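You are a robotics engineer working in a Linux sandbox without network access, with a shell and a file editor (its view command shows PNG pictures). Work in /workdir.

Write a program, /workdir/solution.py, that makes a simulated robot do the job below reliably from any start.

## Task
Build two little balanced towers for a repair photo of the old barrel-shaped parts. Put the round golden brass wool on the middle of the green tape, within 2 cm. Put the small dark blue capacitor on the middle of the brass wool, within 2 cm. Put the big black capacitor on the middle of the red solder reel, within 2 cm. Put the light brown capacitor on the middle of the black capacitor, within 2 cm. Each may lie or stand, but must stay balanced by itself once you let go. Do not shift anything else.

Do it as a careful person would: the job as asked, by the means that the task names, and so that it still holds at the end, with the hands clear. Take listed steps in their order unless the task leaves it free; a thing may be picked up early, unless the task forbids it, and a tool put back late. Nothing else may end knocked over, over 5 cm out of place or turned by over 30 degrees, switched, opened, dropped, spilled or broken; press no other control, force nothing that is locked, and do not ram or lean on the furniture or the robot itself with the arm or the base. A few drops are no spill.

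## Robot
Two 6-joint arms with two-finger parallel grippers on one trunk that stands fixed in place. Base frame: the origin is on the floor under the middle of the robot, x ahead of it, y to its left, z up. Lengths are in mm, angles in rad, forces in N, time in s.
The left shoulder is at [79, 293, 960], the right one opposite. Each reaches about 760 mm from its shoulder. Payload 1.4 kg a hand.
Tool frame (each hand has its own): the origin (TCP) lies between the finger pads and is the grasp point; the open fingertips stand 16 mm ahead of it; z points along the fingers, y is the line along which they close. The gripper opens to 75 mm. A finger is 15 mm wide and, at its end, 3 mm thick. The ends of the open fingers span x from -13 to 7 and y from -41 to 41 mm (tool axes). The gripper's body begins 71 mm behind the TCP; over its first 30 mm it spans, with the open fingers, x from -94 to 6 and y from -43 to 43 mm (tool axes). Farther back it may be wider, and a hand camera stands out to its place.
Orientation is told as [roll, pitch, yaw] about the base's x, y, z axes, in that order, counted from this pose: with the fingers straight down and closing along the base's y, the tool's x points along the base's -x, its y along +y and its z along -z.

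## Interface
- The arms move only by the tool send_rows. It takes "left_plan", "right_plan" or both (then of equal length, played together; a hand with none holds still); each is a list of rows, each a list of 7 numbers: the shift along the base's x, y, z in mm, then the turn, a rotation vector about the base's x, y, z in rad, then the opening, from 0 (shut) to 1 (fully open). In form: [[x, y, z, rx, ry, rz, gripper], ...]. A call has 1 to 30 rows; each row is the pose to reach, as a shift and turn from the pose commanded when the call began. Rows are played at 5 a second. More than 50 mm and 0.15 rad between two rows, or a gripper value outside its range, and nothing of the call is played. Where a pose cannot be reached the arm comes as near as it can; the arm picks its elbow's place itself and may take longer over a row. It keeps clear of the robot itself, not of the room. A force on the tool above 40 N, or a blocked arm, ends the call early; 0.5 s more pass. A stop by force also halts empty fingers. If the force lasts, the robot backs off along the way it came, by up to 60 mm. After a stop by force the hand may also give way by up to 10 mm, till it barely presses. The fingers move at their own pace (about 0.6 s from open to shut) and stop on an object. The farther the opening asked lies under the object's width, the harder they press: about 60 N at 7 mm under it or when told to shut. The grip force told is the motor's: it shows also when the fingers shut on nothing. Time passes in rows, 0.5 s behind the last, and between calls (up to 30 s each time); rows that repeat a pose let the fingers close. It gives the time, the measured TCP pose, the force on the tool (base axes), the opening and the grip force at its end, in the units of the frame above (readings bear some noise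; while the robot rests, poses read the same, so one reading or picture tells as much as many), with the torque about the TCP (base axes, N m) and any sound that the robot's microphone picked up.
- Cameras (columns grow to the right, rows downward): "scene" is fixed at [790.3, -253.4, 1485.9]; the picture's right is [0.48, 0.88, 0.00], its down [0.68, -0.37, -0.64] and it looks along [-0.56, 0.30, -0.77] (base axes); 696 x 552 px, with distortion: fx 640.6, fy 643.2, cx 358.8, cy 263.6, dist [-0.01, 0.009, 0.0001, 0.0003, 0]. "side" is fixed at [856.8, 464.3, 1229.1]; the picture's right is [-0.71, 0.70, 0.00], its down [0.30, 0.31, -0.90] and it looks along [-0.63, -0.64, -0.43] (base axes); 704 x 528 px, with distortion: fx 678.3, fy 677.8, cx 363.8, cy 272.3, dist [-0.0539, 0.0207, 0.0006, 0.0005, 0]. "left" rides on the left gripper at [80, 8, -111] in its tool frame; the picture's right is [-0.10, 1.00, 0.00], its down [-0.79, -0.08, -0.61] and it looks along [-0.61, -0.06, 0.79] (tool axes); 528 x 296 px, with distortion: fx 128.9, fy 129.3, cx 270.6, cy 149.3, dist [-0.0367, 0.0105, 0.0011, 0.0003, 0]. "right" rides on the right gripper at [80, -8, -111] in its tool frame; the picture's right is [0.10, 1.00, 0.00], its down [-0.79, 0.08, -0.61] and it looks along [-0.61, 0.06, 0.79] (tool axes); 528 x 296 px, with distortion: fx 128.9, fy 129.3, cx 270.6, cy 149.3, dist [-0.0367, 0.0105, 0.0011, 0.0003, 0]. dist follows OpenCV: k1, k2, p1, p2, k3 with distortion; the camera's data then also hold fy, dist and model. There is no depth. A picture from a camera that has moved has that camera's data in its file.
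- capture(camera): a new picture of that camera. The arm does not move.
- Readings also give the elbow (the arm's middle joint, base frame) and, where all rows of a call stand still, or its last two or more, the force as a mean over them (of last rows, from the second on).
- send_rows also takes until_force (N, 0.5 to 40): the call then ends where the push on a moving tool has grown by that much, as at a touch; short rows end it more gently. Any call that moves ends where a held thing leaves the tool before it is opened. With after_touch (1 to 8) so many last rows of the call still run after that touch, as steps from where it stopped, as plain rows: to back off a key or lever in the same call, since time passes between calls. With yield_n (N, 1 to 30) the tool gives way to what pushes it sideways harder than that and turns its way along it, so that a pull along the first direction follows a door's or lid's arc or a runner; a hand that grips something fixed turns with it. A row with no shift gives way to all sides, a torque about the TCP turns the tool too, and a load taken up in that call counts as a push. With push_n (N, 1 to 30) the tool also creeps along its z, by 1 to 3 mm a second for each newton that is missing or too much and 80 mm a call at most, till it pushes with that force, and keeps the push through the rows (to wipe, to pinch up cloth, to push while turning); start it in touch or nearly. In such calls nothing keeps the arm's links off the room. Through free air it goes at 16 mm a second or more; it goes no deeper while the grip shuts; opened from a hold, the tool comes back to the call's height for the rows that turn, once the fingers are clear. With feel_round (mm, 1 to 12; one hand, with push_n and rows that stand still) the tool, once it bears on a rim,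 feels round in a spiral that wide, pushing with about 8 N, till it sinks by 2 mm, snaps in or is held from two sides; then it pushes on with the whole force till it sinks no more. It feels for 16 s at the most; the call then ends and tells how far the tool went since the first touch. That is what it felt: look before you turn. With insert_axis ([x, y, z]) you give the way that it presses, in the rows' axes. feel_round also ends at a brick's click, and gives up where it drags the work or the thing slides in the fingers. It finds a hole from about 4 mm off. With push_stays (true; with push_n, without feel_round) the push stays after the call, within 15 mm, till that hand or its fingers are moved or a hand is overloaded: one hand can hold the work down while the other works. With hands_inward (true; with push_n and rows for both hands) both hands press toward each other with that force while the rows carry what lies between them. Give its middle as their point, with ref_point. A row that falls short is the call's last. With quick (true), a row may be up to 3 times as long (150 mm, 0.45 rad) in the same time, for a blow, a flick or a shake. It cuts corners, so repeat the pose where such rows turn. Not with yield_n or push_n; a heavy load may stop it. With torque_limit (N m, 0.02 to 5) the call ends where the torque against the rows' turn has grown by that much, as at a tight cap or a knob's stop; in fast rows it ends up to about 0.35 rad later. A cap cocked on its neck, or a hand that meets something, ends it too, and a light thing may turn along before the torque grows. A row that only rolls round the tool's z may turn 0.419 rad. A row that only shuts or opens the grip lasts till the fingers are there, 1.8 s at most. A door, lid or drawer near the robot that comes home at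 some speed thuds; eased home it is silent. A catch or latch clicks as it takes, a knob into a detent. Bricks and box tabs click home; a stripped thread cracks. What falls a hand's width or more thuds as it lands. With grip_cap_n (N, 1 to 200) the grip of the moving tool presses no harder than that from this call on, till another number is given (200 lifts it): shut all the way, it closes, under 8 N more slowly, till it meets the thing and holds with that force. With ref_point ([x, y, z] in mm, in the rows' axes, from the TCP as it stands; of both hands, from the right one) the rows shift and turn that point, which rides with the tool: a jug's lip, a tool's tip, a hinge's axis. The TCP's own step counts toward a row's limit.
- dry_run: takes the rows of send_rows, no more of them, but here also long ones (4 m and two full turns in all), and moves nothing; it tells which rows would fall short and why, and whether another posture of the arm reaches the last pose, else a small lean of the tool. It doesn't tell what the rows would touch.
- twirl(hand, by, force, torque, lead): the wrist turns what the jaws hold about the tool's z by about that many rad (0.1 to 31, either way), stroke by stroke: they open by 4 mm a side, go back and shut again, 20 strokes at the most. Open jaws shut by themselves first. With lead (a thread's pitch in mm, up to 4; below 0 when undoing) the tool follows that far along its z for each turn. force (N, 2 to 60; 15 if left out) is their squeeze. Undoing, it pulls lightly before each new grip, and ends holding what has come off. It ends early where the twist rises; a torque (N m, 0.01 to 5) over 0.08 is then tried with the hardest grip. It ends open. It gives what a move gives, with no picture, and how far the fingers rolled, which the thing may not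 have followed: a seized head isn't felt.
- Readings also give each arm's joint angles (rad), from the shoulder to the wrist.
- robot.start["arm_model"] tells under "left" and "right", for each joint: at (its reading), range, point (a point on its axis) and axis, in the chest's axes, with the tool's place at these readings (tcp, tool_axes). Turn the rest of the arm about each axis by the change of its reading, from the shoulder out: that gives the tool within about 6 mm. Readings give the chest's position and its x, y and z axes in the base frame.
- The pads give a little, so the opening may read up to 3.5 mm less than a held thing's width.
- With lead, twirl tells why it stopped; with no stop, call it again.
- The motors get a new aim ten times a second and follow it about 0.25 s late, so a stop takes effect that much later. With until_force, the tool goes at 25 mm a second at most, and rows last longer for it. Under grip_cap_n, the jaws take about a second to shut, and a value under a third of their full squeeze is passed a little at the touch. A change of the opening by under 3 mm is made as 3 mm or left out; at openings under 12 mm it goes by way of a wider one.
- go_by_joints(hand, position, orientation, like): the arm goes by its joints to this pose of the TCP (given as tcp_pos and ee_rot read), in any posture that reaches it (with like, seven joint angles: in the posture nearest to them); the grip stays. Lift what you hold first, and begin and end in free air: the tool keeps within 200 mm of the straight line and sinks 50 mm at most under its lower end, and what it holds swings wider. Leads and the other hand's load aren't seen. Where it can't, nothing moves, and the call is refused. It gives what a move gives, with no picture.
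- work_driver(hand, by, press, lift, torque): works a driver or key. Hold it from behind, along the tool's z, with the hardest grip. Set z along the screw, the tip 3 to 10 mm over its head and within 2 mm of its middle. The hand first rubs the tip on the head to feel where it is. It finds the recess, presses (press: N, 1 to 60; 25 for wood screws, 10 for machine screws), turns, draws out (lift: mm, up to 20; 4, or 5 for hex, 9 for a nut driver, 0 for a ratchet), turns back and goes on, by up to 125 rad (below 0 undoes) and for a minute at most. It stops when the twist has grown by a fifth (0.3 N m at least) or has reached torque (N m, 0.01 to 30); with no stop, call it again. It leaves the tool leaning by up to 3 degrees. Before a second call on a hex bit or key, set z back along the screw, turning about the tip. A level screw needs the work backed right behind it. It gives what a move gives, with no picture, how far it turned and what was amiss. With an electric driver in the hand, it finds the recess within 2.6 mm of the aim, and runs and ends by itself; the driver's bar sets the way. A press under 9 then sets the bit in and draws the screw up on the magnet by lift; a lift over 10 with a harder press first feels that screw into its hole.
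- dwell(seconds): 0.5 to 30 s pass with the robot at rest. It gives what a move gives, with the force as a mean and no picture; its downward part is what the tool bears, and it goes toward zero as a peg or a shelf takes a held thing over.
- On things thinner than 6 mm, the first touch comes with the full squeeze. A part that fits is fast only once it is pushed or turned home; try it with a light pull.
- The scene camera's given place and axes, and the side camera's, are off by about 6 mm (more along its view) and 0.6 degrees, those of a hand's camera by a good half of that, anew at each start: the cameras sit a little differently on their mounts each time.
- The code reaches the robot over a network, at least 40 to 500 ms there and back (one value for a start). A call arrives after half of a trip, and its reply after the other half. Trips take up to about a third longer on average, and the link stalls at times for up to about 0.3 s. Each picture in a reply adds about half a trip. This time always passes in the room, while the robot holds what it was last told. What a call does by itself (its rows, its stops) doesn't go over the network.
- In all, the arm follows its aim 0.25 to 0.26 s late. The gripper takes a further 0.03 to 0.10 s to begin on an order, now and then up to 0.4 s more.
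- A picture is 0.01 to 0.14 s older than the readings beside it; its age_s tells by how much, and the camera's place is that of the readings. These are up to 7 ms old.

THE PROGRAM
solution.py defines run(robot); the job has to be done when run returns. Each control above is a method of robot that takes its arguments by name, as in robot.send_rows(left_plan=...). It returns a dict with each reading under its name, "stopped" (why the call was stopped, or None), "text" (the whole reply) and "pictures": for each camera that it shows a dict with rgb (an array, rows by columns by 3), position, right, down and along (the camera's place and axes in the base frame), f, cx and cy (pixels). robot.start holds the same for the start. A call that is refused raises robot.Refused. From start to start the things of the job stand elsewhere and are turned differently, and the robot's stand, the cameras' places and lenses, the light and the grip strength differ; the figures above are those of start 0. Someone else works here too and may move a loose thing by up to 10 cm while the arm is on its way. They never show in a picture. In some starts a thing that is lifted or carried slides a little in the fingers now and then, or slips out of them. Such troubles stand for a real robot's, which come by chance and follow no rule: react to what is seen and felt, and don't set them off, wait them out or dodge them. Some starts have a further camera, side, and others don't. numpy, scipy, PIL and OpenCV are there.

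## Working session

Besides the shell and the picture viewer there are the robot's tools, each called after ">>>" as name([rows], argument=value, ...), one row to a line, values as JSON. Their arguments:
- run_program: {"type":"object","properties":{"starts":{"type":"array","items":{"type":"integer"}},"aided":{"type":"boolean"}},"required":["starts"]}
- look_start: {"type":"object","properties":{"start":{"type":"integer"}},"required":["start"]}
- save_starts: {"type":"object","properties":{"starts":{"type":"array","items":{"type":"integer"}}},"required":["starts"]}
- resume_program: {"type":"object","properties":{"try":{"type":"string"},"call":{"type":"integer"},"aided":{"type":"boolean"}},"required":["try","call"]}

Start 0 reads:
clock: 0.0
left_tcp_pos: [349.5, 185.2, 965.3]
left_ee_rot: [0.005, -0.003, 0.0]
left_wrist_force: [0.4, 0.1, -0.9]
left_wrist_torque: [0.02, -0.04, -0.02]
left_gripper_width: 75.0
left_grasp_force: 0.0
left_joint angles: [0.335, 0.309, 0.0, 1.524, 1.307, 1.578, 0.335]
left_elbow: [155.0, 267.0, 1211.2]
right_tcp_pos: [316.1, -108.2, 965.5]
right_ee_rot: [-0.005, -0.005, 0.005]
right_wrist_force: [-0.7, -0.3, -0.4]
right_wrist_torque: [-0.03, -0.01, 0.01]
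right_gripper_width: 75.0
right_grasp_force: 0.1
right_joint angles: [0.572, 0.323, 0.0, 1.506, 1.311, 1.578, 0.567]
right_elbow: [147.0, -244.0, 1210.0]
chest position: [0.1, -0.2, 959.9]
chest axes: [[1.0, -0.0002, 0.0], [0.0002, 1.0, 0.0], [0.0, 0.0, 1.0]]
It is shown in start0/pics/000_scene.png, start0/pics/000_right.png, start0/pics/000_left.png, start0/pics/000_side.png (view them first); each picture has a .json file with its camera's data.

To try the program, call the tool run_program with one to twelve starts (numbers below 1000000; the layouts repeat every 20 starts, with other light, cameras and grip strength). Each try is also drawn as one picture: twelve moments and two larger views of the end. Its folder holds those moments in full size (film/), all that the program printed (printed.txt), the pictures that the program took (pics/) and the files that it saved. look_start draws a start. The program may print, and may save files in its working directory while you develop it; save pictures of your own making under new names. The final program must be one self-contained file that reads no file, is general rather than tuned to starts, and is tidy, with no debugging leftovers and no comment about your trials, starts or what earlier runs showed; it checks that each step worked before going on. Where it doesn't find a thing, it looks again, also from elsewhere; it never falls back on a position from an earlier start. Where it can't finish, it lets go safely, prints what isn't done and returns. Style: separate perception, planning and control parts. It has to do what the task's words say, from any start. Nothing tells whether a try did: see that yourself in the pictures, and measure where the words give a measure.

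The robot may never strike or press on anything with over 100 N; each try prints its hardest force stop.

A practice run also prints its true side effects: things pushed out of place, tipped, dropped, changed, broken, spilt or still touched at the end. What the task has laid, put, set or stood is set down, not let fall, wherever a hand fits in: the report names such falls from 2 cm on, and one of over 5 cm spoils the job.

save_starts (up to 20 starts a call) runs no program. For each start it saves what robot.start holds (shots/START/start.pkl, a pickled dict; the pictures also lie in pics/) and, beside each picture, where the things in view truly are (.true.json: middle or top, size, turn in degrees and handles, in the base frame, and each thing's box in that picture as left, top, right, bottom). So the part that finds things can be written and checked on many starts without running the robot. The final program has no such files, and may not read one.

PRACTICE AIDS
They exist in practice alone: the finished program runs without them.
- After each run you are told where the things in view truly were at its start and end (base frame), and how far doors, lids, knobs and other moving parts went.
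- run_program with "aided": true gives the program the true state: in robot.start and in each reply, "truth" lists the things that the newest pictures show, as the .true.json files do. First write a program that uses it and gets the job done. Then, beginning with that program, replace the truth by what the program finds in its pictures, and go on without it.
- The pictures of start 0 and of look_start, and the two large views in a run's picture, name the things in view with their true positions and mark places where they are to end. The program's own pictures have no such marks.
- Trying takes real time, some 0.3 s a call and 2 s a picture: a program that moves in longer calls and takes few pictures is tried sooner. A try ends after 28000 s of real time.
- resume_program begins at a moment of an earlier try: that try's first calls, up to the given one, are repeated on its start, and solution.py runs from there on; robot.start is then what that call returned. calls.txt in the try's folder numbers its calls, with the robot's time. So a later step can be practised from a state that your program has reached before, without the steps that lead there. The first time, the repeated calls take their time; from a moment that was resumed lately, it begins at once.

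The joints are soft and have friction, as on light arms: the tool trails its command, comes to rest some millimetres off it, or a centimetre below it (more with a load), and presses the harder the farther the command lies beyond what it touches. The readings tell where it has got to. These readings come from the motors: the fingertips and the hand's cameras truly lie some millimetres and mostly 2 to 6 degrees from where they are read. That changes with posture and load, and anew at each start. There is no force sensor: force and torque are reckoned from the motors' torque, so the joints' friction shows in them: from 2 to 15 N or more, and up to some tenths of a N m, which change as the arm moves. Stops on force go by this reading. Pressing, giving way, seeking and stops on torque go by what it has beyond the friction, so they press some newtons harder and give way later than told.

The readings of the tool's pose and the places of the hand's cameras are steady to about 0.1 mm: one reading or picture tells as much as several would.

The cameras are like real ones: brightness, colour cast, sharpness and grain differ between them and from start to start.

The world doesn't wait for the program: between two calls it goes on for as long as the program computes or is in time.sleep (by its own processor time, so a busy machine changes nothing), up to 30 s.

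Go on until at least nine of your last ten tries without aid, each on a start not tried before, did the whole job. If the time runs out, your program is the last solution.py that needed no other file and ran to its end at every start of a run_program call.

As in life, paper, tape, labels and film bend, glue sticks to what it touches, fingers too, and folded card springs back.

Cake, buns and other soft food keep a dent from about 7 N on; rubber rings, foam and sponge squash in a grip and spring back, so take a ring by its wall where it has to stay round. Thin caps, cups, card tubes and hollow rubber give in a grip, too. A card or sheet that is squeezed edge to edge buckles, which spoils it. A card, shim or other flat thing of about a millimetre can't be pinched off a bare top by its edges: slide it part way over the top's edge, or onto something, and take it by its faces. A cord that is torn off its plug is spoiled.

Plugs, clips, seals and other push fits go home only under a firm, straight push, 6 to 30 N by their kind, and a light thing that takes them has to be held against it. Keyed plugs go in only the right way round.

```bash
cd /workdir; ls -laR . | head -50; cat start0/pics/000_scene.json; nproc; python3 -V
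```

```text
.:
total 16
drwxr-xr-x  4 agent agent 4096 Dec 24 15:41 .
drwxr-xr-x 22 root  root  4096 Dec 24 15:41 ..
drwxr-xr-x  2 agent agent 4096 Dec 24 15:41 pics
drwxr-xr-x  3 agent agent 4096 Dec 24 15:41 start0

./pics:
total 8
drwxr-xr-x 2 agent agent 4096 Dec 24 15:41 .
drwxr-xr-x 4 agent agent 4096 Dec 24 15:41 ..

./start0:
total 12
drwxr-xr-x 3 agent agent 4096 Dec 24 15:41 .
drwxr-xr-x 4 agent agent 4096 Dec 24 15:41 ..
drwxr-xr-x 2 agent agent 4096 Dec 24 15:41 pics

./start0/pics:
total 1708
drwxr-xr-x 2 agent agent   4096 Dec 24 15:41 .
drwxr-xr-x 3 agent agent   4096 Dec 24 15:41 ..
-rw-r--r-- 1 agent agent    274 Jan  1  1970 000_left.json
-rw-r--r-- 1 agent agent 217635 Jan  1  1970 000_left.png
-rw-r--r-- 1 agent agent    274 Jan  1  1970 000_right.json
-rw-r--r-- 1 agent agent 252967 Jan  1  1970 000_right.png
-rw-r--r-- 1 agent agent    271 Jan  1  1970 000_scene.json
-rw-r--r-- 1 agent agent 628729 Jan  1  1970 000_scene.png
-rw-r--r-- 1 agent agent    273 Jan  1  1970 000_side.json
-rw-r--r-- 1 agent agent 614688 Jan  1  1970 000_side.png
{"position": [790.3, -253.4, 1485.9], "right": [0.4755, 0.8797, 0.0], "down": [0.6762, -0.3654, -0.6397], "along": [-0.5628, 0.3042, -0.7686], "f": 640.6, "cx": 358.8, "cy": 263.6, "fy": 643.2, "dist": [-0.01, 0.009, 0.0001, 0.0003, 0], "model": "radial", "age_s": 0.033}2
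Python 3.13.15
```

View /workdir/start0/pics/000_scene.png

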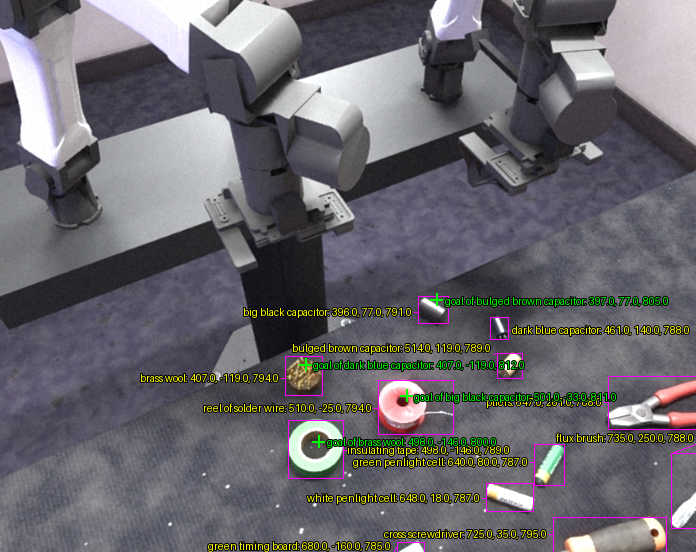

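View /workdir/start0/pics/000_side.png

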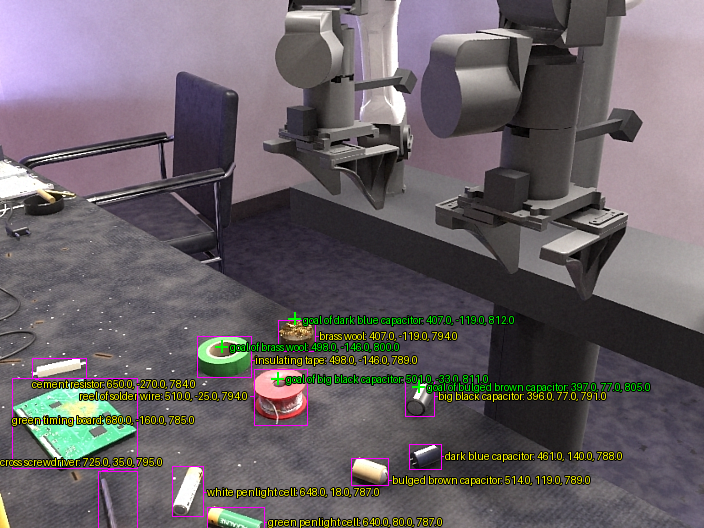

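View /workdir/start0/pics/000_left.png

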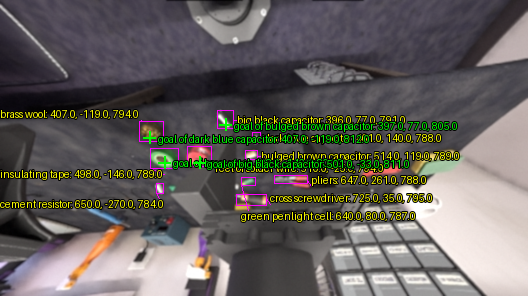

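View /workdir/start0/pics/000_right.png

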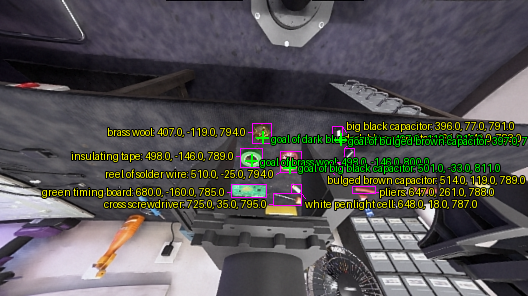

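>>> save_starts(starts=[0,1,2,3,4,5,6,7,8,9,10,11,12,13,14,15,16,17,18,19])

```text
shots/0: start.pkl, pics/000_scene.true.json, pics/000_right.true.json, pics/000_left.true.json, pics/000_side.true.json
shots/1: start.pkl, pics/000_scene.true.json, pics/000_right.true.json, pics/000_left.true.json, pics/000_side.true.json
shots/2: start.pkl, pics/000_scene.true.json, pics/000_right.true.json, pics/000_left.true.json, pics/000_side.true.json
shots/3: start.pkl, pics/000_scene.true.json, pics/000_right.true.json, pics/000_left.true.json, pics/000_side.true.json
shots/4: start.pkl, pics/000_scene.true.json, pics/000_right.true.json, pics/000_left.true.json, pics/000_side.true.json
shots/5: start.pkl, pics/000_scene.true.json, pics/000_right.true.json, pics/000_left.true.json, pics/000_side.true.json
shots/6: start.pkl, pics/000_scene.true.json, pics/000_right.true.json, pics/000_left.true.json, pics/000_side.true.json
shots/7: start.pkl, pics/000_scene.true.json, pics/000_right.true.json, pics/000_left.true.json, pics/000_side.true.json
shots/8: start.pkl, pics/000_scene.true.json, pics/000_right.true.json, pics/000_left.true.json, pics/000_side.true.json
shots/9: start.pkl, pics/000_scene.true.json, pics/000_right.true.json, pics/000_left.true.json, pics/000_side.true.json
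shots/10: start.pkl, pics/000_scene.true.json, pics/000_right.true.json, pics/000_left.true.json, pics/000_side.true.json
shots/11: start.pkl, pics/000_scene.true.json, pics/000_right.true.json, pics/000_left.true.json, pics/000_side.true.json
shots/12: start.pkl, pics/000_scene.true.json, pics/000_right.true.json, pics/000_left.true.json, pics/000_side.true.json
shots/13: start.pkl, pics/000_scene.true.json, pics/000_right.true.json, pics/000_left.true.json, pics/000_side.true.json
shots/14: start.pkl, pics/000_scene.true.json, pics/000_right.true.json, pics/000_left.true.json, pics/000_side.true.json
shots/15: start.pkl, pics/000_scene.true.json, pics/000_right.true.json, pics/000_left.true.json, pics/000_side.true.json
shots/16: start.pkl, pics/000_scene.true.json, pics/000_right.true.json, pics/000_left.true.json, pics/000_side.true.json
shots/17: start.pkl, pics/000_scene.true.json, pics/000_right.true.json, pics/000_left.true.json, pics/000_side.true.json
shots/18: start.pkl, pics/000_scene.true.json, pics/000_right.true.json, pics/000_left.true.json, pics/000_side.true.json
shots/19: start.pkl, pics/000_scene.true.json, pics/000_right.true.json, pics/000_left.true.json, pics/000_side.true.json
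```

```bash
cd /workdir; ls shots/0/pics; cat shots/0/pics/000_scene.true.json; python3 -c "
import pickle,pprint
s=pickle.load(open('shots/0/start.pkl','rb'))
for k,v in s.items():
    if k=='pictures':
        for c,p in v.items(): print(c,{a:(b if a!='rgb' else b.shape) for a,b in p.items()})
    else: print(k,repr(v))
"; pip list 2>/dev/null; free -g
```

```text
000_left.json
000_left.png
000_left.true.json
000_right.json
000_right.png
000_right.true.json
000_scene.json
000_scene.png
000_scene.true.json
000_side.json
000_side.png
000_side.true.json
{"time_s": 0.0, "things": [{"name": "brass wool", "centre": [407.0, -119.0, 794.0], "size": [48.0, 46.0, 29.0], "yaw": -109.0, "tilt": 0, "foot_top_z": [780.0, 809.0], "box": [285, 356, 322, 395]}, {"name": "insulating tape", "centre": [498.0, -146.0, 789.0], "size": [62.0, 62.0, 19.0], "yaw": 173.0, "tilt": 0, "foot_top_z": [780.0, 799.0], "box": [288, 420, 343, 478]}, {"name": "dark blue capacitor", "centre": [461.0, 140.0, 788.0], "size": [28.0, 16.0, 16.0], "yaw": 165.0, "tilt": 0, "foot_top_z": [780.0, 796.0], "box": [490, 317, 508, 339]}, {"name": "big black capacitor", "centre": [396.0, 77.0, 791.0], "size": [37.0, 22.0, 22.0], "yaw": 25.0, "tilt": 0, "foot_top_z": [780.0, 802.0], "box": [418, 296, 448, 323]}, {"name": "reel of solder wire", "centre": [510.0, -25.0, 794.0], "size": [76.0, 70.0, 28.0], "yaw": 8.0, "tilt": 0, "foot_top_z": [780.0, 808.0], "box": [378, 380, 453, 434]}, {"name": "bulged brown capacitor", "centre": [514.0, 119.0, 789.0], "size": [34.0, 18.0, 18.0], "yaw": 108.0, "tilt": 0, "foot_top_z": [780.0, 798.0], "box": [497, 353, 522, 378]}, {"name": "pliers", "centre": [647.0, 261.0, 788.0], "size": [173.0, 40.0, 16.0], "yaw": -106.0, "tilt": 1, "foot_top_z": [778.0, 797.0], "handles": [[666.0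, 298.0, 787.0]], "box": [608, 376, 724, 429]}, {"name": "green penlight cell", "centre": [640.0, 80.0, 787.0], "size": [50.0, 14.0, 14.0], "yaw": -66.0, "tilt": 0, "foot_top_z": [780.0, 794.0], "box": [534, 444, 564, 485]}, {"name": "white penlight cell", "centre": [648.0, 18.0, 787.0], "size": [50.0, 14.0, 14.0], "yaw": -138.0, "tilt": 0, "foot_top_z": [780.0, 794.0], "box": [486, 483, 533, 511]}, {"name": "green timing board", "centre": [680.0, -160.0, 785.0], "size": [130.0, 80.0, 10.0], "yaw": -90.0, "tilt": 0, "foot_top_z": [780.0, 790.0], "box": [397, 542, 424, 553]}, {"name": "cement resistor", "centre": [650.0, -270.0, 784.0], "size": [60.0, 10.0, 9.0], "yaw": -20.0, "tilt": 0, "foot_top_z": [780.0, 789.0]}, {"name": "flux brush", "centre": [735.0, 250.0, 788.0], "size": [190.0, 15.0, 17.0], "yaw": -77.0, "tilt": 0, "foot_top_z": [780.0, 797.0], "handles": [[726.0, 287.0, 784.0]], "box": [671, 453, 724, 528]}, {"name": "cross screwdriver", "centre": [725.0, 35.0, 795.0], "size": [204.0, 34.0, 31.0], "yaw": -107.0, "tilt": 0, "foot_top_z": [780.0, 811.0], "handles": [[741.0, 89.0, 795.0]], "box": [553, 517, 666, 553]}]}stopped None
text 'clock: 0.0\nleft_tcp_pos: [349.5, 185.2, 965.3]\nleft_ee_rot: [0.005, -0.003, 0.0]\nleft_wrist_force: [0.4, 0.1, -0.9]\nleft_wrist_torque: [0.02, -0.04, -0.02]\nleft_gripper_width: 75.0\nleft_grasp_force: 0.0\nleft_joint angles: [0.335, 0.309, 0.0, 1.524, 1.307, 1.578, 0.335]\nleft_elbow: [155.0, 267.0, 1211.2]\nright_tcp_pos: [316.1, -108.2, 965.5]\nright_ee_rot: [-0.005, -0.005, 0.005]\nright_wrist_force: [-0.7, -0.3, -0.4]\nright_wrist_torque: [-0.03, -0.01, 0.01]\nright_gripper_width: 75.0\nright_grasp_force: 0.1\nright_joint angles: [0.572, 0.323, 0.0, 1.506, 1.311, 1.578, 0.567]\nright_elbow: [147.0, -244.0, 1210.0]\nchest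 position: [0.1, -0.2, 959.9]\nchest axes: [[1.0, -0.0002, 0.0], [0.0002, 1.0, 0.0], [0.0, 0.0, 1.0]]'
clock 0.0
left_tcp_pos [349.5, 185.2, 965.3]
left_ee_rot [0.005, -0.003, 0.0]
left_wrist_force [0.4, 0.1, -0.9]
left_wrist_torque [0.02, -0.04, -0.02]
left_gripper_width 75.0
left_grasp_force 0.0
left_joint angles [0.335, 0.309, 0.0, 1.524, 1.307, 1.578, 0.335]
left_elbow [155.0, 267.0, 1211.2]
right_tcp_pos [316.1, -108.2, 965.5]
right_ee_rot [-0.005, -0.005, 0.005]
right_wrist_force [-0.7, -0.3, -0.4]
right_wrist_torque [-0.03, -0.01, 0.01]
right_gripper_width 75.0
right_grasp_force 0.1
right_joint angles [0.572, 0.323, 0.0, 1.506, 1.311, 1.578, 0.567]
right_elbow [147.0, -244.0, 1210.0]
chest position [0.1, -0.2, 959.9]
chest axes [[1.0, -0.0002, 0.0], [0.0002, 1.0, 0.0], [0.0, 0.0, 1.0]]
scene {'position': array([ 790.3, -253.4, 1485.9]), 'right': array([0.4755, 0.8797, 0.    ]), 'down': array([ 0.6762, -0.3654, -0.6397]), 'along': array([-0.5628,  0.3042, -0.7686]), 'f': 640.6, 'cx': 358.8, 'cy': 263.6, 'fy': 643.2, 'dist': array([-0.01  ,  0.009 ,  0.0001,  0.0003,  0.    ]), 'model': 'radial', 'age_s': 0.033, 'rgb': (552, 696, 3)}
right {'position': array([ 235.5, -114.9, 1077.2]), 'right': array([-0.1018,  0.9948, -0.005 ]), 'down': array([0.7838, 0.0832, 0.6154]), 'along': array([ 0.6126,  0.0587, -0.7882]), 'f': 128.9, 'cx': 270.6, 'cy': 149.3, 'fy': 129.3, 'dist': array([-0.0367,  0.0105,  0.0011,  0.0003,  0.    ]), 'model': 'radial', 'age_s': 0.05, 'rgb': (296, 528, 3)}
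left {'position': array([ 268.4,  192.5, 1076.4]), 'right': array([0.0987, 0.9951, 0.0068]), 'down': array([ 0.7853, -0.082 ,  0.6137]), 'along': array([ 0.6113, -0.0553, -0.7895]), 'f': 128.9, 'cx': 270.6, 'cy': 149.3, 'fy': 129.3, 'dist': array([-0.0367,  0.0105,  0.0011,  0.0003,  0.    ]), 'model': 'radial', 'age_s': 0.039, 'rgb': (296, 528, 3)}
side {'position': array([ 856.8,  464.3, 1229.1]), 'right': array([-0.7147,  0.6994,  0.    ]), 'down': array([ 0.303 ,  0.3096, -0.9013]), 'along': array([-0.6304, -0.6442, -0.4332]), 'f': 678.3, 'cx': 363.8, 'cy': 272.3, 'fy': 677.8, 'dist': array([-0.0539,  0.0207,  0.0006,  0.0005,  0.    ]), 'model': 'radial', 'age_s': 0.031, 'rgb': (528, 704, 3)}
arm_model {'left': {'at': [0.33458, 0.30945, 0.0, 1.52385, 1.30743, 1.5776, 0.33423], 'range': [[-2.58309, 3.01942], [-1.53589, 2.05949], [0.0, 0.0], [0.03491, 3.05433], [-1.53589, 1.53589], [0.03491, 3.10669], [-2.05949, 2.05949]], 'point': [[60.0, 300.0, -40.9], [78.9, 293.4, 0.0], [78.9, 293.4, 0.0], [154.8, 267.0, 251.5], [393.0, 184.2, 245.8], [430.4, 171.2, 171.9], [393.2, 184.4, 136.5]], 'axis': [[0.0, 0.0, -1.0], [0.3284, 0.9445, 0.0], [0.0, 0.0, 0.0], [0.3284, 0.9445, 0.0], [0.3284, 0.9445, 0.0], [0.9445, -0.3284, 0.001], [-0.0032, -0.0061, 1.0]], 'slides': [False, False, False, False, False, False, False], 'tcp': [349.6, 185.2, 5.4], 'tool_axes': [[-1.0, 0.0003, -0.0032], [0.0003, 1.0, 0.0061], [0.0032, 0.0061, -1.0]]}, 'right': {'at': [0.57264, 0.32271, 0.0, 1.50587, 1.31109, 1.5776, 0.56758], 'range': [[-2.58309, 3.01942], [-1.53589, 2.05949], [0.0, 0.0], [0.03491, 3.05433], [-1.53589, 1.53589], [0.03491, 3.10669], [-2.05949, 2.05949]], 'point': [[60.0, -300.0, -40.9], [76.8, -289.1, 0.0], [76.8, -289.1, 0.0], [147.2, -243.8, 250.4], [359.1, -107.1, 245.9], [392.5,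 -85.7, 172.0], [359.5, -107.2, 136.6]], 'axis': [[0.0, 0.0, 1.0], [-0.5418, 0.8405, 0.0], [0.0, 0.0, 0.0], [-0.5418, 0.8405, 0.0], [-0.5418, 0.8405, 0.0], [-0.8405, -0.5418, -0.0018], [0.0053, -0.0048, -1.0]], 'slides': [False, False, False, False, False, False, False], 'tcp': [316.1, -108.1, 5.4], 'tool_axes': [[-1.0, -0.005, -0.0052], [-0.005, 1.0, -0.0048], [0.0053, -0.0048, -1.0]]}}
               total        used        free      shared  buff/cache   available
Mem:               3           0           3           0           0           3
Swap:              0           0           0
```

```bash
cd /workdir; python3 -c "
import pickle,json,os,glob
import numpy as np
np.set_printoptions(precision=2,suppress=True)
for i in range(20):
    s=pickle.load(open(f'shots/{i}/start.pkl','rb'))
    print('==',i,list(s['pictures']),s['left_tcp_pos'],s['right_tcp_pos'],s['chest position'], s['left_ee_rot'],s['right_ee_rot'])
    for c in ['scene','side']:
        if c in s['pictures']:
            p=s['pictures'][c]; print('   ',c,p['position'],p['along'],p['f'],p['rgb'].shape)
    p=s['pictures']['left']; print('    left',p['f'],p['rgb'].shape,p['dist'])
    T={}
    for f in glob.glob(f'shots/{i}/pics/*.true.json'):
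        for t in json.load(open(f))['things']: T[t['name']]=t
    for n,t in T.items():
        if any(k in n for k in ['wool','tape','capac','reel']): print('      ',n,t['centre'],t['size'],t['yaw'],t['tilt'],t['foot_top_z'])
    print('      others',[(n,t['centre'][:2]) for n,t in T.items() if not any(k in n for k in ['wool','tape','capac','reel'])])
" > starts.txt; head -c 29000 starts.txt; python3 -c "import scipy,cv2,numpy;print(scipy.__version__,cv2.__version__,numpy.__version__)"; python3 -c "import mujoco"; python3 -c "import torch";python3 -c "import sklearn"; python3 -c "import matplotlib"; which gcc g++ cc
```

```text
== 0 ['scene', 'right', 'left', 'side'] [349.5, 185.2, 965.3] [316.1, -108.2, 965.5] [0.1, -0.2, 959.9] [0.005, -0.003, 0.0] [-0.005, -0.005, 0.005]
    scene [ 790.3 -253.4 1485.9] [-0.56  0.3  -0.77] 640.6 (552, 696, 3)
    side [ 856.8  464.3 1229.1] [-0.63 -0.64 -0.43] 678.3 (528, 704, 3)
    left 128.9 (296, 528, 3) [-0.04  0.01  0.    0.    0.  ]
       brass wool [407.0, -119.0, 794.0] [48.0, 46.0, 29.0] -109.0 0 [780.0, 809.0]
       insulating tape [498.0, -146.0, 789.0] [62.0, 62.0, 19.0] 173.0 0 [780.0, 799.0]
       dark blue capacitor [461.0, 140.0, 788.0] [28.0, 16.0, 16.0] 165.0 0 [780.0, 796.0]
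       big black capacitor [396.0, 77.0, 791.0] [37.0, 22.0, 22.0] 25.0 0 [780.0, 802.0]
       reel of solder wire [510.0, -25.0, 794.0] [76.0, 70.0, 28.0] 8.0 0 [780.0, 808.0]
       bulged brown capacitor [514.0, 119.0, 789.0] [34.0, 18.0, 18.0] 108.0 0 [780.0, 798.0]
      others [('pliers', [647.0, 261.0]), ('green penlight cell', [640.0, 80.0]), ('white penlight cell', [648.0, 18.0]), ('green timing board', [680.0, -160.0]), ('cement resistor', [650.0, -270.0]), ('flux brush', [735.0, 250.0]), ('cross screwdriver', [725.0, 35.0])]
== 1 ['scene', 'right', 'left', 'side'] [303.1, 137.3, 1014.0] [261.9, -463.8, 963.1] [0.1, -0.0, 959.9] [-0.009, 0.0, -0.002] [-0.01, 0.003, -0.002]
    scene [ 484.2 -634.9 1541.9] [-0.18  0.69 -0.7 ] 749.1 (552, 696, 3)
    side [ 796.4  445.4 1160.4] [-0.65 -0.67 -0.35] 678.3 (528, 704, 3)
    left 128.9 (296, 528, 3) [-0.04  0.01  0.    0.    0.  ]
       brass wool [512.0, -114.0, 794.0] [48.0, 46.0, 29.0] -55.0 0 [780.0, 809.0]
       insulating tape [478.0, 3.0, 789.0] [62.0, 62.0, 19.0] 26.0 0 [780.0, 799.0]
       dark blue capacitor [315.0, -26.0, 788.0] [28.0, 16.0, 16.0] -61.0 0 [780.0, 796.0]
       big black capacitor [326.0, 73.0, 791.0] [37.0, 22.0, 22.0] 178.0 0 [780.0, 802.0]
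       reel of solder wire [418.0, 121.0, 794.0] [76.0, 70.0, 28.0] 56.0 0 [780.0, 808.0]
       bulged brown capacitor [334.0, -127.0, 789.0] [34.0, 18.0, 18.0] 95.0 0 [780.0, 798.0]
      others [('pliers', [597.0, 211.0]), ('green penlight cell', [590.0, 30.0]), ('cement resistor', [600.0, -320.0]), ('white penlight cell', [598.0, -32.0]), ('soldering iron cord', [663.0, -471.0]), ('test socket switch', [320.0, -800.0]), ('flux brush', [685.0, 200.0]), ('spare cord plug', [475.0, -804.0])]
== 2 ['scene', 'right', 'left', 'side'] [304.3, 133.8, 1005.5] [276.8, -444.8, 963.3] [0.1, 0.1, 960.1] [-0.009, 0.0, -0.003] [-0.007, 0.005, -0.002]
    scene [ 822.8 -356.7 1616.5] [-0.44  0.37 -0.82] 708.0 (552, 696, 3)
    side [ 734.7  590.6 1217.3] [-0.41 -0.8  -0.43] 617.6 (528, 704, 3)
    left 128.9 (296, 528, 3) [-0.04  0.01  0.    0.    0.  ]
       brass wool [446.0, -199.0, 794.0] [48.0, 46.0, 29.0] -176.0 0 [780.0, 809.0]
       insulating tape [560.0, -183.0, 789.0] [62.0, 62.0, 19.0] -94.0 0 [780.0, 799.0]
       dark blue capacitor [540.0, 80.0, 788.0] [28.0, 16.0, 16.0] 51.0 0 [780.0, 796.0]
       big black capacitor [512.0, 147.0, 791.0] [37.0, 22.0, 22.0] 12.0 0 [780.0, 802.0]
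       reel of solder wire [590.0, 166.0, 794.0] [76.0, 70.0, 28.0] 173.0 0 [780.0, 808.0]
       bulged brown capacitor [417.0, 167.0, 789.0] [34.0, 18.0, 18.0] 169.0 0 [780.0, 798.0]
      others [('test socket switch', [420.0, -750.0]), ('green penlight cell', [690.0, 80.0])]
== 3 ['scene', 'right', 'left', 'side'] [300.3, 143.4, 999.5] [276.2, -440.7, 962.5] [-0.0, -0.0, 959.9] [-0.009, 0.002, -0.004] [-0.01, 0.002, -0.002]
    scene [ 871.3 -610.9 1380.5] [-0.63  0.57 -0.52] 702.3 (552, 696, 3)
    side [ 687.9  585.8 1218.4] [-0.46 -0.76 -0.45] 634.8 (528, 704, 3)
    left 128.9 (296, 528, 3) [-0.04  0.01  0.    0.    0.  ]
       brass wool [476.0, -113.0, 794.0] [48.0, 46.0, 29.0] -115.0 0 [780.0, 809.0]
       insulating tape [506.0, -23.0, 789.0] [62.0, 62.0, 19.0] -44.0 0 [780.0, 799.0]
       dark blue capacitor [453.0, 177.0, 788.0] [28.0, 16.0, 16.0] 31.0 0 [780.0, 796.0]
       big black capacitor [405.0, 46.0, 791.0] [37.0, 22.0, 22.0] -5.0 0 [780.0, 802.0]
       reel of solder wire [558.0, 155.0, 794.0] [76.0, 70.0, 28.0] 83.0 0 [780.0, 808.0]
       bulged brown capacitor [397.0, 117.0, 789.0] [34.0, 18.0, 18.0] 59.0 0 [780.0, 798.0]
      others [('test socket switch', [370.0, -700.0]), ('green penlight cell', [640.0, 130.0]), ('spare cord plug', [525.0, -704.0]), ('brass spring', [407.0, -802.0]), ('white penlight cell', [648.0, 68.0]), ('rosin stick', [436.0, -799.0]), ('black parts tin', [442.0, -801.0]), ('pliers', [647.0, 311.0])]
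== 4 ['scene', 'right', 'left', 'side'] [312.5, 119.9, 965.4] [270.2, -453.1, 992.2] [0.0, 0.0, 959.9] [0.004, -0.007, -0.004] [-0.004, 0.003, -0.002]
    scene [ 766.5  308.4 1552.9] [-0.45 -0.4  -0.8 ] 653.4 (552, 696, 3)
    side [ 524.8  947.6 1419.5] [-0.14 -0.87 -0.47] 678.3 (528, 704, 3)
    left 128.9 (296, 528, 3) [-0.04  0.01  0.    0.    0.  ]
       brass wool [487.0, -172.0, 794.0] [48.0, 46.0, 29.0] -3.0 0 [780.0, 809.0]
       insulating tape [615.0, -135.0, 789.0] [62.0, 62.0, 19.0] -30.0 0 [780.0, 799.0]
       dark blue capacitor [534.0, -104.0, 788.0] [28.0, 16.0, 16.0] 21.0 0 [780.0, 796.0]
       big black capacitor [426.0, 158.0, 791.0] [37.0, 22.0, 22.0] 63.0 0 [780.0, 802.0]
       reel of solder wire [562.0, 162.0, 794.0] [76.0, 70.0, 28.0] -144.0 0 [780.0, 808.0]
       bulged brown capacitor [456.0, 84.0, 789.0] [34.0, 18.0, 18.0] 103.0 0 [780.0, 798.0]
      others [('green penlight cell', [690.0, 80.0]), ('white penlight cell', [698.0, 18.0]), ('pliers', [697.0, 261.0])]
== 5 ['scene', 'right', 'left', 'side'] [298.0, 151.1, 965.7] [277.8, -443.6, 963.2] [0.0, -0.2, 960.1] [0.002, -0.005, -0.005] [-0.011, 0.005, -0.002]
    scene [ 706.3  130.2 1600.9] [-0.53 -0.18 -0.83] 668.2 (552, 696, 3)
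    side [ 824.  -722.3 1074.6] [-0.67  0.72 -0.17] 678.3 (528, 704, 3)
    left 128.9 (296, 528, 3) [-0.04  0.01  0.    0.    0.  ]
       brass wool [335.0, -189.0, 794.0] [48.0, 46.0, 29.0] 133.0 0 [780.0, 809.0]
       insulating tape [487.0, -28.0, 789.0] [62.0, 62.0, 19.0] -77.0 0 [780.0, 799.0]
       dark blue capacitor [395.0, 72.0, 788.0] [28.0, 16.0, 16.0] -67.0 0 [780.0, 796.0]
       big black capacitor [388.0, 187.0, 791.0] [37.0, 22.0, 22.0] -60.0 0 [780.0, 802.0]
       reel of solder wire [468.0, 72.0, 794.0] [76.0, 70.0, 28.0] -83.0 0 [780.0, 808.0]
       bulged brown capacitor [310.0, -32.0, 789.0] [34.0, 18.0, 18.0] 80.0 0 [780.0, 798.0]
      others [('green penlight cell', [590.0, 80.0]), ('pliers', [597.0, 261.0]), ('white penlight cell', [598.0, 18.0]), ('cement resistor', [600.0, -270.0]), ('test socket switch', [320.0, -750.0]), ('spare cord plug', [475.0, -754.0]), ('soldering iron cord', [663.0, -421.0]), ('cross screwdriver', [675.0, 35.0]), ('flux brush', [685.0, 250.0]), ('brass spring', [357.0, -852.0])]
== 6 ['scene', 'right', 'left', 'side'] [314.0, 110.4, 966.1] [254.4, -473.3, 1018.9] [0.2, -0.2, 960.0] [-0.01, 0.0, -0.003] [-0.011, 0.002, -0.002]
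    scene [ 845.5 -482.2 1563.8] [-0.46  0.48 -0.75] 749.1 (552, 696, 3)
    side [-127.2 -645.  1252.4] [ 0.74  0.58 -0.34] 678.3 (528, 704, 3)
    left 128.9 (296, 528, 3) [-0.04  0.01  0.    0.    0.  ]
       brass wool [505.0, -189.0, 794.0] [48.0, 46.0, 29.0] 87.0 0 [780.0, 809.0]
       insulating tape [598.0, -92.0, 789.0] [62.0, 62.0, 19.0] -90.0 0 [780.0, 799.0]
       dark blue capacitor [512.0, -26.0, 788.0] [28.0, 16.0, 16.0] -79.0 0 [780.0, 796.0]
       big black capacitor [570.0, 98.0, 791.0] [37.0, 22.0, 22.0] 166.0 0 [780.0, 802.0]
       reel of solder wire [573.0, -1.0, 794.0] [76.0, 70.0, 28.0] -93.0 0 [780.0, 808.0]
       bulged brown capacitor [502.0, -91.0, 789.0] [34.0, 18.0, 18.0] -146.0 0 [780.0, 798.0]
      others [('green penlight cell', [690.0, 30.0]), ('pliers', [697.0, 211.0]), ('white penlight cell', [698.0, -32.0])]
== 7 ['scene', 'right', 'left', 'side'] [261.4, 71.7, 992.9] [345.6, -191.1, 965.4] [0.1, -0.0, 959.9] [-0.011, 0.006, -0.003] [0.009, -0.005, 0.0]
    scene [ 476.2 -568.  1439.9] [-0.14  0.69 -0.71] 749.1 (552, 696, 3)
    side [ 692.5  525.6 1230.6] [-0.4  -0.79 -0.46] 678.3 (528, 704, 3)
    left 128.9 (296, 528, 3) [-0.04  0.01  0.    0.    0.  ]
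       brass wool [444.0, -186.0, 794.0] [48.0, 46.0, 29.0] -20.0 0 [780.0, 809.0]
       insulating tape [539.0, -57.0, 789.0] [62.0, 62.0, 19.0] -84.0 0 [780.0, 799.0]
       dark blue capacitor [567.0, -129.0, 788.0] [28.0, 16.0, 16.0] -99.0 0 [780.0, 796.0]
       big black capacitor [504.0, 24.0, 791.0] [37.0, 22.0, 22.0] 106.0 0 [780.0, 802.0]
       reel of solder wire [582.0, 58.0, 794.0] [76.0, 70.0, 28.0] -2.0 0 [780.0, 808.0]
       bulged brown capacitor [448.0, -114.0, 789.0] [34.0, 18.0, 18.0] -62.0 0 [780.0, 798.0]
      others [('cement resistor', [700.0, -270.0]), ('green timing board', [730.0, -160.0]), ('white penlight cell', [698.0, 18.0])]
== 8 ['scene', 'right', 'left', 'side'] [315.3, 114.9, 965.7] [300.1, -145.9, 965.8] [-0.1, 0.0, 960.1] [0.002, -0.008, 0.0] [0.009, -0.002, -0.002]
    scene [ 414.   593.1 1312.6] [-0.06 -0.83 -0.55] 686.6 (552, 696, 3)
    side [ 857.4 -536.4 1167.1] [-0.66  0.66 -0.37] 662.6 (528, 704, 3)
    left 128.9 (296, 528, 3) [-0.04  0.01  0.    0.    0.  ]
       brass wool [425.0, -102.0, 794.0] [48.0, 46.0, 29.0] -144.0 0 [780.0, 809.0]
       insulating tape [462.0, -202.0, 789.0] [62.0, 62.0, 19.0] -23.0 0 [780.0, 799.0]
       dark blue capacitor [507.0, 75.0, 788.0] [28.0, 16.0, 16.0] -28.0 0 [780.0, 796.0]
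       big black capacitor [489.0, 152.0, 791.0] [37.0, 22.0, 22.0] -112.0 0 [780.0, 802.0]
       reel of solder wire [540.0, -26.0, 794.0] [76.0, 70.0, 28.0] -102.0 0 [780.0, 808.0]
       bulged brown capacitor [426.0, -38.0, 789.0] [34.0, 18.0, 18.0] -8.0 0 [780.0, 798.0]
      others [('green penlight cell', [640.0, 30.0]), ('pliers', [647.0, 211.0]), ('white penlight cell', [648.0, -32.0]), ('green timing board', [680.0, -210.0]), ('cement resistor', [650.0, -320.0])]
== 9 ['scene', 'right', 'left', 'side'] [295.6, 155.0, 987.2] [269.4, -48.1, 965.7] [-0.0, -0.0, 960.1] [-0.003, -0.002, -0.002] [0.002, -0.005, 0.002]
    scene [ 869.5 -259.  1459.4] [-0.64  0.31 -0.71] 729.1 (552, 696, 3)
    side [ 170.  -683.1 1143.5] [ 0.3   0.91 -0.3 ] 678.3 (528, 704, 3)
    left 128.9 (296, 528, 3) [-0.04  0.01  0.    0.    0.  ]
       brass wool [469.0, -185.0, 794.0] [48.0, 46.0, 29.0] -54.0 0 [780.0, 809.0]
       insulating tape [513.0, -61.0, 789.0] [62.0, 62.0, 19.0] -92.0 0 [780.0, 799.0]
       dark blue capacitor [489.0, 126.0, 788.0] [28.0, 16.0, 16.0] 136.0 0 [780.0, 796.0]
       big black capacitor [465.0, 180.0, 791.0] [37.0, 22.0, 22.0] 5.0 0 [780.0, 802.0]
       reel of solder wire [541.0, 49.0, 794.0] [76.0, 70.0, 28.0] -69.0 0 [780.0, 808.0]
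       bulged brown capacitor [379.0, 159.0, 789.0] [34.0, 18.0, 18.0] -84.0 0 [780.0, 798.0]
      others [('green penlight cell', [640.0, 80.0]), ('pliers', [647.0, 261.0]), ('white penlight cell', [648.0, 18.0])]
== 10 ['scene', 'right', 'left', 'side'] [312.4, 122.4, 965.6] [245.7, -481.4, 996.9] [0.1, 0.0, 959.9] [0.002, -0.009, 0.0] [-0.009, 0.002, -0.004]
    scene [ 672.5 -748.8 1439.8] [-0.38  0.69 -0.61] 708.0 (552, 696, 3)
    side [ 477.   894.5 1350.3] [-0.05 -0.92 -0.4 ] 678.3 (528, 704, 3)
    left 128.9 (296, 528, 3) [-0.04  0.01  0.    0.    0.  ]
       brass wool [446.0, -247.0, 794.0] [48.0, 46.0, 29.0] 83.0 0 [780.0, 809.0]
       insulating tape [586.0, -163.0, 789.0] [62.0, 62.0, 19.0] 117.0 0 [780.0, 799.0]
       dark blue capacitor [504.0, -71.0, 788.0] [28.0, 16.0, 16.0] 172.0 0 [780.0, 796.0]
       big black capacitor [570.0, 72.0, 791.0] [37.0, 22.0, 22.0] -143.0 0 [780.0, 802.0]
       reel of solder wire [602.0, 0.0, 794.0] [76.0, 70.0, 28.0] -90.0 0 [780.0, 808.0]
       bulged brown capacitor [466.0, 91.0, 789.0] [34.0, 18.0, 18.0] 22.0 0 [780.0, 798.0]
      others [('green penlight cell', [690.0, 30.0]), ('pliers', [697.0, 211.0])]
== 11 ['scene', 'right', 'left', 'side'] [365.8, 224.8, 964.8] [286.5, -426.6, 962.6] [0.0, -0.0, 960.0] [0.0, 0.001, -0.002] [-0.012, 0.002, -0.004]
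    scene [ 914.1 -206.1 1571.2] [-0.62  0.26 -0.74] 749.1 (552, 696, 3)
    side [ 855.6  562.4 1145.8] [-0.66 -0.68 -0.32] 678.3 (528, 704, 3)
    left 128.9 (296, 528, 3) [-0.04  0.01  0.    0.    0.  ]
       brass wool [471.0, -113.0, 794.0] [48.0, 46.0, 29.0] -65.0 0 [780.0, 809.0]
       insulating tape [517.0, -27.0, 789.0] [62.0, 62.0, 19.0] 86.0 0 [780.0, 799.0]
       dark blue capacitor [449.0, -35.0, 788.0] [28.0, 16.0, 16.0] 128.0 0 [780.0, 796.0]
       big black capacitor [462.0, 232.0, 791.0] [37.0, 22.0, 22.0] -52.0 0 [780.0, 802.0]
       reel of solder wire [547.0, 121.0, 794.0] [76.0, 70.0, 28.0] -110.0 0 [780.0, 808.0]
       bulged brown capacitor [438.0, 149.0, 789.0] [34.0, 18.0, 18.0] 82.0 0 [780.0, 798.0]
      others [('green penlight cell', [640.0, 130.0]), ('pliers', [647.0, 311.0]), ('white penlight cell', [648.0, 68.0]), ('test socket switch', [370.0, -700.0]), ('spare cord plug', [525.0, -704.0]), ('flux brush', [735.0, 300.0]), ('cross screwdriver', [725.0, 85.0]), ('brass spring', [407.0, -802.0]), ('rosin stick', [436.0, -799.0]), ('black parts tin', [442.0, -801.0])]
== 12 ['scene', 'right', 'left', 'side'] [300.2, 147.3, 1007.2] [266.4, -61.9, 965.3] [0.0, 0.1, 960.1] [0.002, -0.007, -0.004] [-0.002, -0.003, 0.002]
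    scene [ 668.8 -491.3 1851.4] [-0.31  0.45 -0.83] 749.1 (552, 696, 3)
    side [ 758.1 -551.7 1092.7] [-0.63  0.73 -0.26] 676.3 (528, 704, 3)
    left 128.9 (296, 528, 3) [-0.04  0.01  0.    0.    0.  ]
       brass wool [321.0, -59.0, 794.0] [48.0, 46.0, 29.0] -89.0 0 [780.0, 809.0]
       insulating tape [501.0, -85.0, 789.0] [62.0, 62.0, 19.0] -6.0 0 [780.0, 799.0]
       dark blue capacitor [362.0, 94.0, 788.0] [28.0, 16.0, 16.0] 18.0 0 [780.0, 796.0]
       big black capacitor [342.0, 188.0, 791.0] [37.0, 22.0, 22.0] 92.0 0 [780.0, 802.0]
       reel of solder wire [484.0, 37.0, 794.0] [76.0, 70.0, 28.0] 101.0 0 [780.0, 808.0]
       bulged brown capacitor [382.0, 139.0, 789.0] [34.0, 18.0, 18.0] 65.0 0 [780.0, 798.0]
      others [('green penlight cell', [590.0, 80.0]), ('white penlight cell', [598.0, 18.0]), ('pliers', [597.0, 261.0]), ('green timing board', [630.0, -160.0]), ('cement resistor', [600.0, -270.0]), ('cross screwdriver', [675.0, 35.0])]
== 13 ['scene', 'right', 'left', 'side'] [307.3, 128.0, 1008.5] [262.0, -461.0, 1008.3] [-0.0, 0.1, 960.1] [-0.007, 0.0, -0.005] [-0.012, -0.002, -0.002]
    scene [ 680.5 -621.7 1512.8] [-0.33  0.62 -0.72] 693.1 (552, 696, 3)
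    side [ 706.3  493.4 1219.6] [-0.47 -0.77 -0.44] 673.2 (528, 704, 3)
    left 128.9 (296, 528, 3) [-0.04  0.01  0.    0.    0.  ]
       brass wool [389.0, -91.0, 794.0] [48.0, 46.0, 29.0] 77.0 0 [780.0, 809.0]
       insulating tape [571.0, -207.0, 789.0] [62.0, 62.0, 19.0] -125.0 0 [780.0, 799.0]
       dark blue capacitor [494.0, 83.0, 788.0] [28.0, 16.0, 16.0] -155.0 0 [780.0, 796.0]
       big black capacitor [432.0, 93.0, 791.0] [37.0, 22.0, 22.0] 20.0 0 [780.0, 802.0]
       reel of solder wire [575.0, 0.0, 794.0] [76.0, 70.0, 28.0] -91.0 0 [780.0, 808.0]
       bulged brown capacitor [365.0, 23.0, 789.0] [34.0, 18.0, 18.0] -87.0 0 [780.0, 798.0]
      others [('green penlight cell', [640.0, 30.0]), ('pliers', [647.0, 211.0]), ('white penlight cell', [648.0, -32.0])]
== 14 ['scene', 'right', 'left', 'side'] [317.1, 233.4, 987.5] [269.7, -48.7, 965.5] [0.0, -0.1, 960.0] [-0.007, 0.0, -0.003] [0.003, -0.007, 0.0]
    scene [ 716.3 -182.6 1521. ] [-0.49  0.31 -0.81] 608.5 (552, 696, 3)
    side [ 891.1  475.  1208.1] [-0.72 -0.57 -0.41] 678.3 (528, 704, 3)
    left 128.9 (296, 528, 3) [-0.04  0.01  0.    0.    0.  ]
       brass wool [450.0, 81.0, 794.0] [48.0, 46.0, 29.0] -10.0 0 [780.0, 809.0]
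       insulating tape [506.0, -53.0, 789.0] [62.0, 62.0, 19.0] -1.0 0 [780.0, 799.0]
       dark blue capacitor [413.0, 26.0, 788.0] [28.0, 16.0, 16.0] 178.0 0 [780.0, 796.0]
       big black capacitor [372.0, 218.0, 791.0] [37.0, 22.0, 22.0] -174.0 0 [780.0, 802.0]
       reel of solder wire [548.0, 88.0, 794.0] [76.0, 70.0, 28.0] 80.0 0 [780.0, 808.0]
       bulged brown capacitor [378.0, 78.0, 789.0] [34.0, 18.0, 18.0] -12.0 0 [780.0, 798.0]
      others [('pliers', [647.0, 311.0]), ('green penlight cell', [640.0, 130.0]), ('white penlight cell', [648.0, 68.0]), ('cement resistor', [650.0, -220.0]), ('green timing board', [680.0, -110.0])]
== 15 ['scene', 'right', 'left', 'side'] [322.5, 90.5, 965.7] [256.4, -472.7, 996.3] [0.2, -0.0, 960.1] [0.003, -0.007, -0.002] [-0.012, 0.003, 0.0]
    scene [ 419.8 -729.5 1513.1] [-0.06  0.77 -0.64] 749.1 (552, 696, 3)
    side [ 766.9  526.4 1154.4] [-0.5  -0.79 -0.36] 656.7 (528, 704, 3)
    left 128.9 (296, 528, 3) [-0.04  0.01  0.    0.    0.  ]
       brass wool [513.0, -159.0, 794.0] [48.0, 46.0, 29.0] 93.0 0 [780.0, 809.0]
       insulating tape [558.0, -70.0, 789.0] [62.0, 62.0, 19.0] 123.0 0 [780.0, 799.0]
       dark blue capacitor [390.0, 115.0, 788.0] [28.0, 16.0, 16.0] 67.0 0 [780.0, 796.0]
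       big black capacitor [406.0, -68.0, 791.0] [37.0, 22.0, 22.0] -43.0 0 [780.0, 802.0]
       reel of solder wire [550.0, 117.0, 794.0] [76.0, 70.0, 28.0] 95.0 0 [780.0, 808.0]
       bulged brown capacitor [421.0, 8.0, 789.0] [34.0, 18.0, 18.0] -118.0 0 [780.0, 798.0]
      others [('green penlight cell', [640.0, 80.0]), ('white penlight cell', [648.0, 18.0]), ('pliers', [647.0, 261.0]), ('test socket switch', [370.0, -750.0]), ('cross screwdriver', [725.0, 35.0])]
== 16 ['scene', 'right', 'left', 'side'] [311.2, 241.6, 992.8] [287.5, -421.7, 984.7] [0.2, 0.0, 960.1] [0.002, 0.003, 0.0] [-0.01, 0.007, -0.003]
    scene [ 640.  -666.4 1421.6] [-0.42  0.7  -0.58] 749.1 (552, 696, 3)
    side [ 732.7  566.1 1210.9] [-0.54 -0.72 -0.43] 678.3 (528, 704, 3)
    left 128.9 (296, 528, 3) [-0.04  0.01  0.    0.    0.  ]
       brass wool [498.0, 4.0, 794.0] [48.0, 46.0, 29.0] 55.0 0 [780.0, 809.0]
       insulating tape [491.0, -100.0, 789.0] [62.0, 62.0, 19.0] 12.0 0 [780.0, 799.0]
       dark blue capacitor [333.0, 68.0, 788.0] [28.0, 16.0, 16.0] -88.0 0 [780.0, 796.0]
       big black capacitor [348.0, 153.0, 791.0] [37.0, 22.0, 22.0] 96.0 0 [780.0, 802.0]
       reel of solder wire [437.0, 210.0, 794.0] [76.0, 70.0, 28.0] 85.0 0 [780.0, 808.0]
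       bulged brown capacitor [466.0, 73.0, 789.0] [34.0, 18.0, 18.0] -55.0 0 [780.0, 798.0]
      others [('pliers', [597.0, 311.0]), ('green penlight cell', [590.0, 130.0]), ('white penlight cell', [598.0, 68.0]), ('spare cord plug', [475.0, -704.0]), ('cement resistor', [600.0, -220.0]), ('brass spring', [357.0, -802.0]), ('rosin stick', [386.0, -799.0]), ('soldering iron cord', [663.0, -371.0]), ('flux brush', [685.0, 300.0]), ('black parts tin', [392.0, -801.0])]
== 17 ['scene', 'right', 'left', 'side'] [295.8, 152.1, 963.7] [301.2, -143.0, 990.2] [0.1, -0.0, 960.1] [0.014, 0.016, -0.007] [0.005, 0.002, -0.002]
    scene [ 963.7  -51.9 1490.7] [-0.68 -0.02 -0.74] 687.3 (552, 696, 3)
    side [ 871.9  537.5 1186.2] [-0.56 -0.75 -0.35] 678.3 (528, 704, 3)
    left 128.9 (296, 528, 3) [-0.04  0.01  0.    0.    0.  ]
       brass wool [462.0, -71.0, 794.0] [48.0, 46.0, 29.0] 147.0 0 [780.0, 809.0]
       insulating tape [606.0, -180.0, 789.0] [62.0, 62.0, 19.0] -69.0 0 [780.0, 799.0]
       dark blue capacitor [418.0, -13.0, 788.0] [28.0, 16.0, 16.0] -15.0 0 [780.0, 796.0]
       big black capacitor [432.0, 51.0, 791.0] [37.0, 22.0, 22.0] -101.0 0 [780.0, 802.0]
       reel of solder wire [576.0, 65.0, 794.0] [76.0, 70.0, 28.0] -25.0 0 [780.0, 808.0]
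       bulged brown capacitor [433.0, 98.0, 789.0] [34.0, 18.0, 18.0] -178.0 0 [780.0, 798.0]
      others [('pliers', [697.0, 211.0]), ('green penlight cell', [690.0, 30.0])]
== 18 ['scene', 'right', 'left', 'side'] [345.3, 189.8, 965.5] [305.8, -131.7, 965.7] [-0.0, 0.1, 960.0] [-0.005, 0.002, 0.0] [0.009, -0.002, -0.007]
    scene [ 869.9 -123.  1418.6] [-0.7   0.18 -0.7 ] 698.9 (552, 696, 3)
    side [ 706.2  613.5 1158.6] [-0.5  -0.79 -0.35] 678.3 (528, 704, 3)
    left 128.9 (296, 528, 3) [-0.04  0.01  0.    0.    0.  ]
       brass wool [366.0, -155.0, 794.0] [48.0, 46.0, 29.0] 109.0 0 [780.0, 809.0]
       insulating tape [489.0, -106.0, 789.0] [62.0, 62.0, 19.0] 1.0 0 [780.0, 799.0]
       dark blue capacitor [311.0, -60.0, 788.0] [28.0, 16.0, 16.0] 130.0 0 [780.0, 796.0]
       big black capacitor [443.0, 29.0, 791.0] [37.0, 22.0, 22.0] -127.0 0 [780.0, 802.0]
       reel of solder wire [458.0, 174.0, 794.0] [76.0, 70.0, 28.0] -51.0 0 [780.0, 808.0]
       bulged brown capacitor [333.0, 162.0, 789.0] [34.0, 18.0, 18.0] 25.0 0 [780.0, 798.0]
      others [('pliers', [597.0, 261.0]), ('green penlight cell', [590.0, 80.0]), ('white penlight cell', [598.0, 18.0]), ('cement resistor', [600.0, -270.0]), ('green timing board', [630.0, -160.0]), ('flux brush', [685.0, 250.0]), ('cross screwdriver', [675.0, 35.0]), ('dusting brush', [587.0, 490.0])]
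== 19 ['scene', 'right', 'left', 'side'] [301.6, 141.6, 990.8] [258.3, -83.8, 1020.3] [-0.1, -0.1, 960.0] [-0.007, 0.002, -0.002] [0.003, 0.007, 0.003]
    scene [ 557.9 -538.6 1392.7] [-0.2   0.73 -0.65] 675.8 (552, 696, 3)
    side [  87.1  624.7 1221.3] [ 0.42 -0.82 -0.39] 678.3 (528, 704, 3)
    left 128.9 (296, 528, 3) [-0.04  0.01  0.    0.    0.  ]
       brass wool [458.0, 30.0, 794.0] [48.0, 46.0, 29.0] -77.0 0 [780.0, 809.0]
       insulating tape [541.0, -112.0, 789.0] [62.0, 62.0, 19.0] 61.0 0 [780.0, 799.0]
       dark blue capacitor [360.0, -36.0, 788.0] [28.0, 16.0, 16.0] -118.0 0 [780.0, 796.0]
       big black capacitor [500.0, 185.0, 791.0] [37.0, 22.0, 22.0] 94.0 0 [780.0, 802.0]
       reel of solder wire [570.0, 67.0, 794.0] [76.0, 70.0, 28.0] -97.0 0 [780.0, 808.0]
       bulged brown capacitor [429.0, 87.0, 789.0] [34.0, 18.0, 18.0] 16.0 0 [780.0, 798.0]
      others [('green penlight cell', [640.0, 80.0]), ('pliers', [647.0, 261.0]), ('white penlight cell', [648.0, 18.0])]
1.16.1 4.12.0 2.3.5Traceback (most recent call last):
  File "<string>", line 1, in <module>
    import torch
ModuleNotFoundError: No module named 'torch'
Traceback (most recent call last):
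  File "<string>", line 1, in <module>
    import sklearn
ModuleNotFoundError: No module named 'sklearn'
Traceback (most recent call last):
  File "<string>", line 1, in <module>
    import matplotlib
ModuleNotFoundError: No module named 'matplotlib'
which: no gcc in (/usr/local/sbin:/usr/local/bin:/usr/sbin:/usr/bin:/sbin:/bin)
which: no g++ in (/usr/local/sbin:/usr/local/bin:/usr/sbin:/usr/bin:/sbin:/bin)
which: no cc in (/usr/local/sbin:/usr/local/bin:/usr/sbin:/usr/bin:/sbin:/bin)
```

```bash
cd /workdir; mkdir -p v; cat > mont.py <<'E'
import pickle,cv2,numpy as np
for cam in ['scene','side']:
  for b in range(0,20,10):
    ims=[]
    for i in range(b,b+10):
        s=pickle.load(open(f'shots/{i}/start.pkl','rb'))
        im=s['pictures'][cam]['rgb'][...,::-1].copy()
        cv2.putText(im,str(i),(10,40),0,1.2,(0,255,255),2)
        ims.append(cv2.resize(im,(500,390),interpolation=cv2.INTER_AREA))
    ims+=[ims[0]*0]*2
    cv2.imwrite(f'v/m_{cam}_{b}.jpg',np.vstack([np.hstack(ims[r*4:r*4+4]) for r in range(3)]))
E
python3 mont.py
```

```text
(no output)
```

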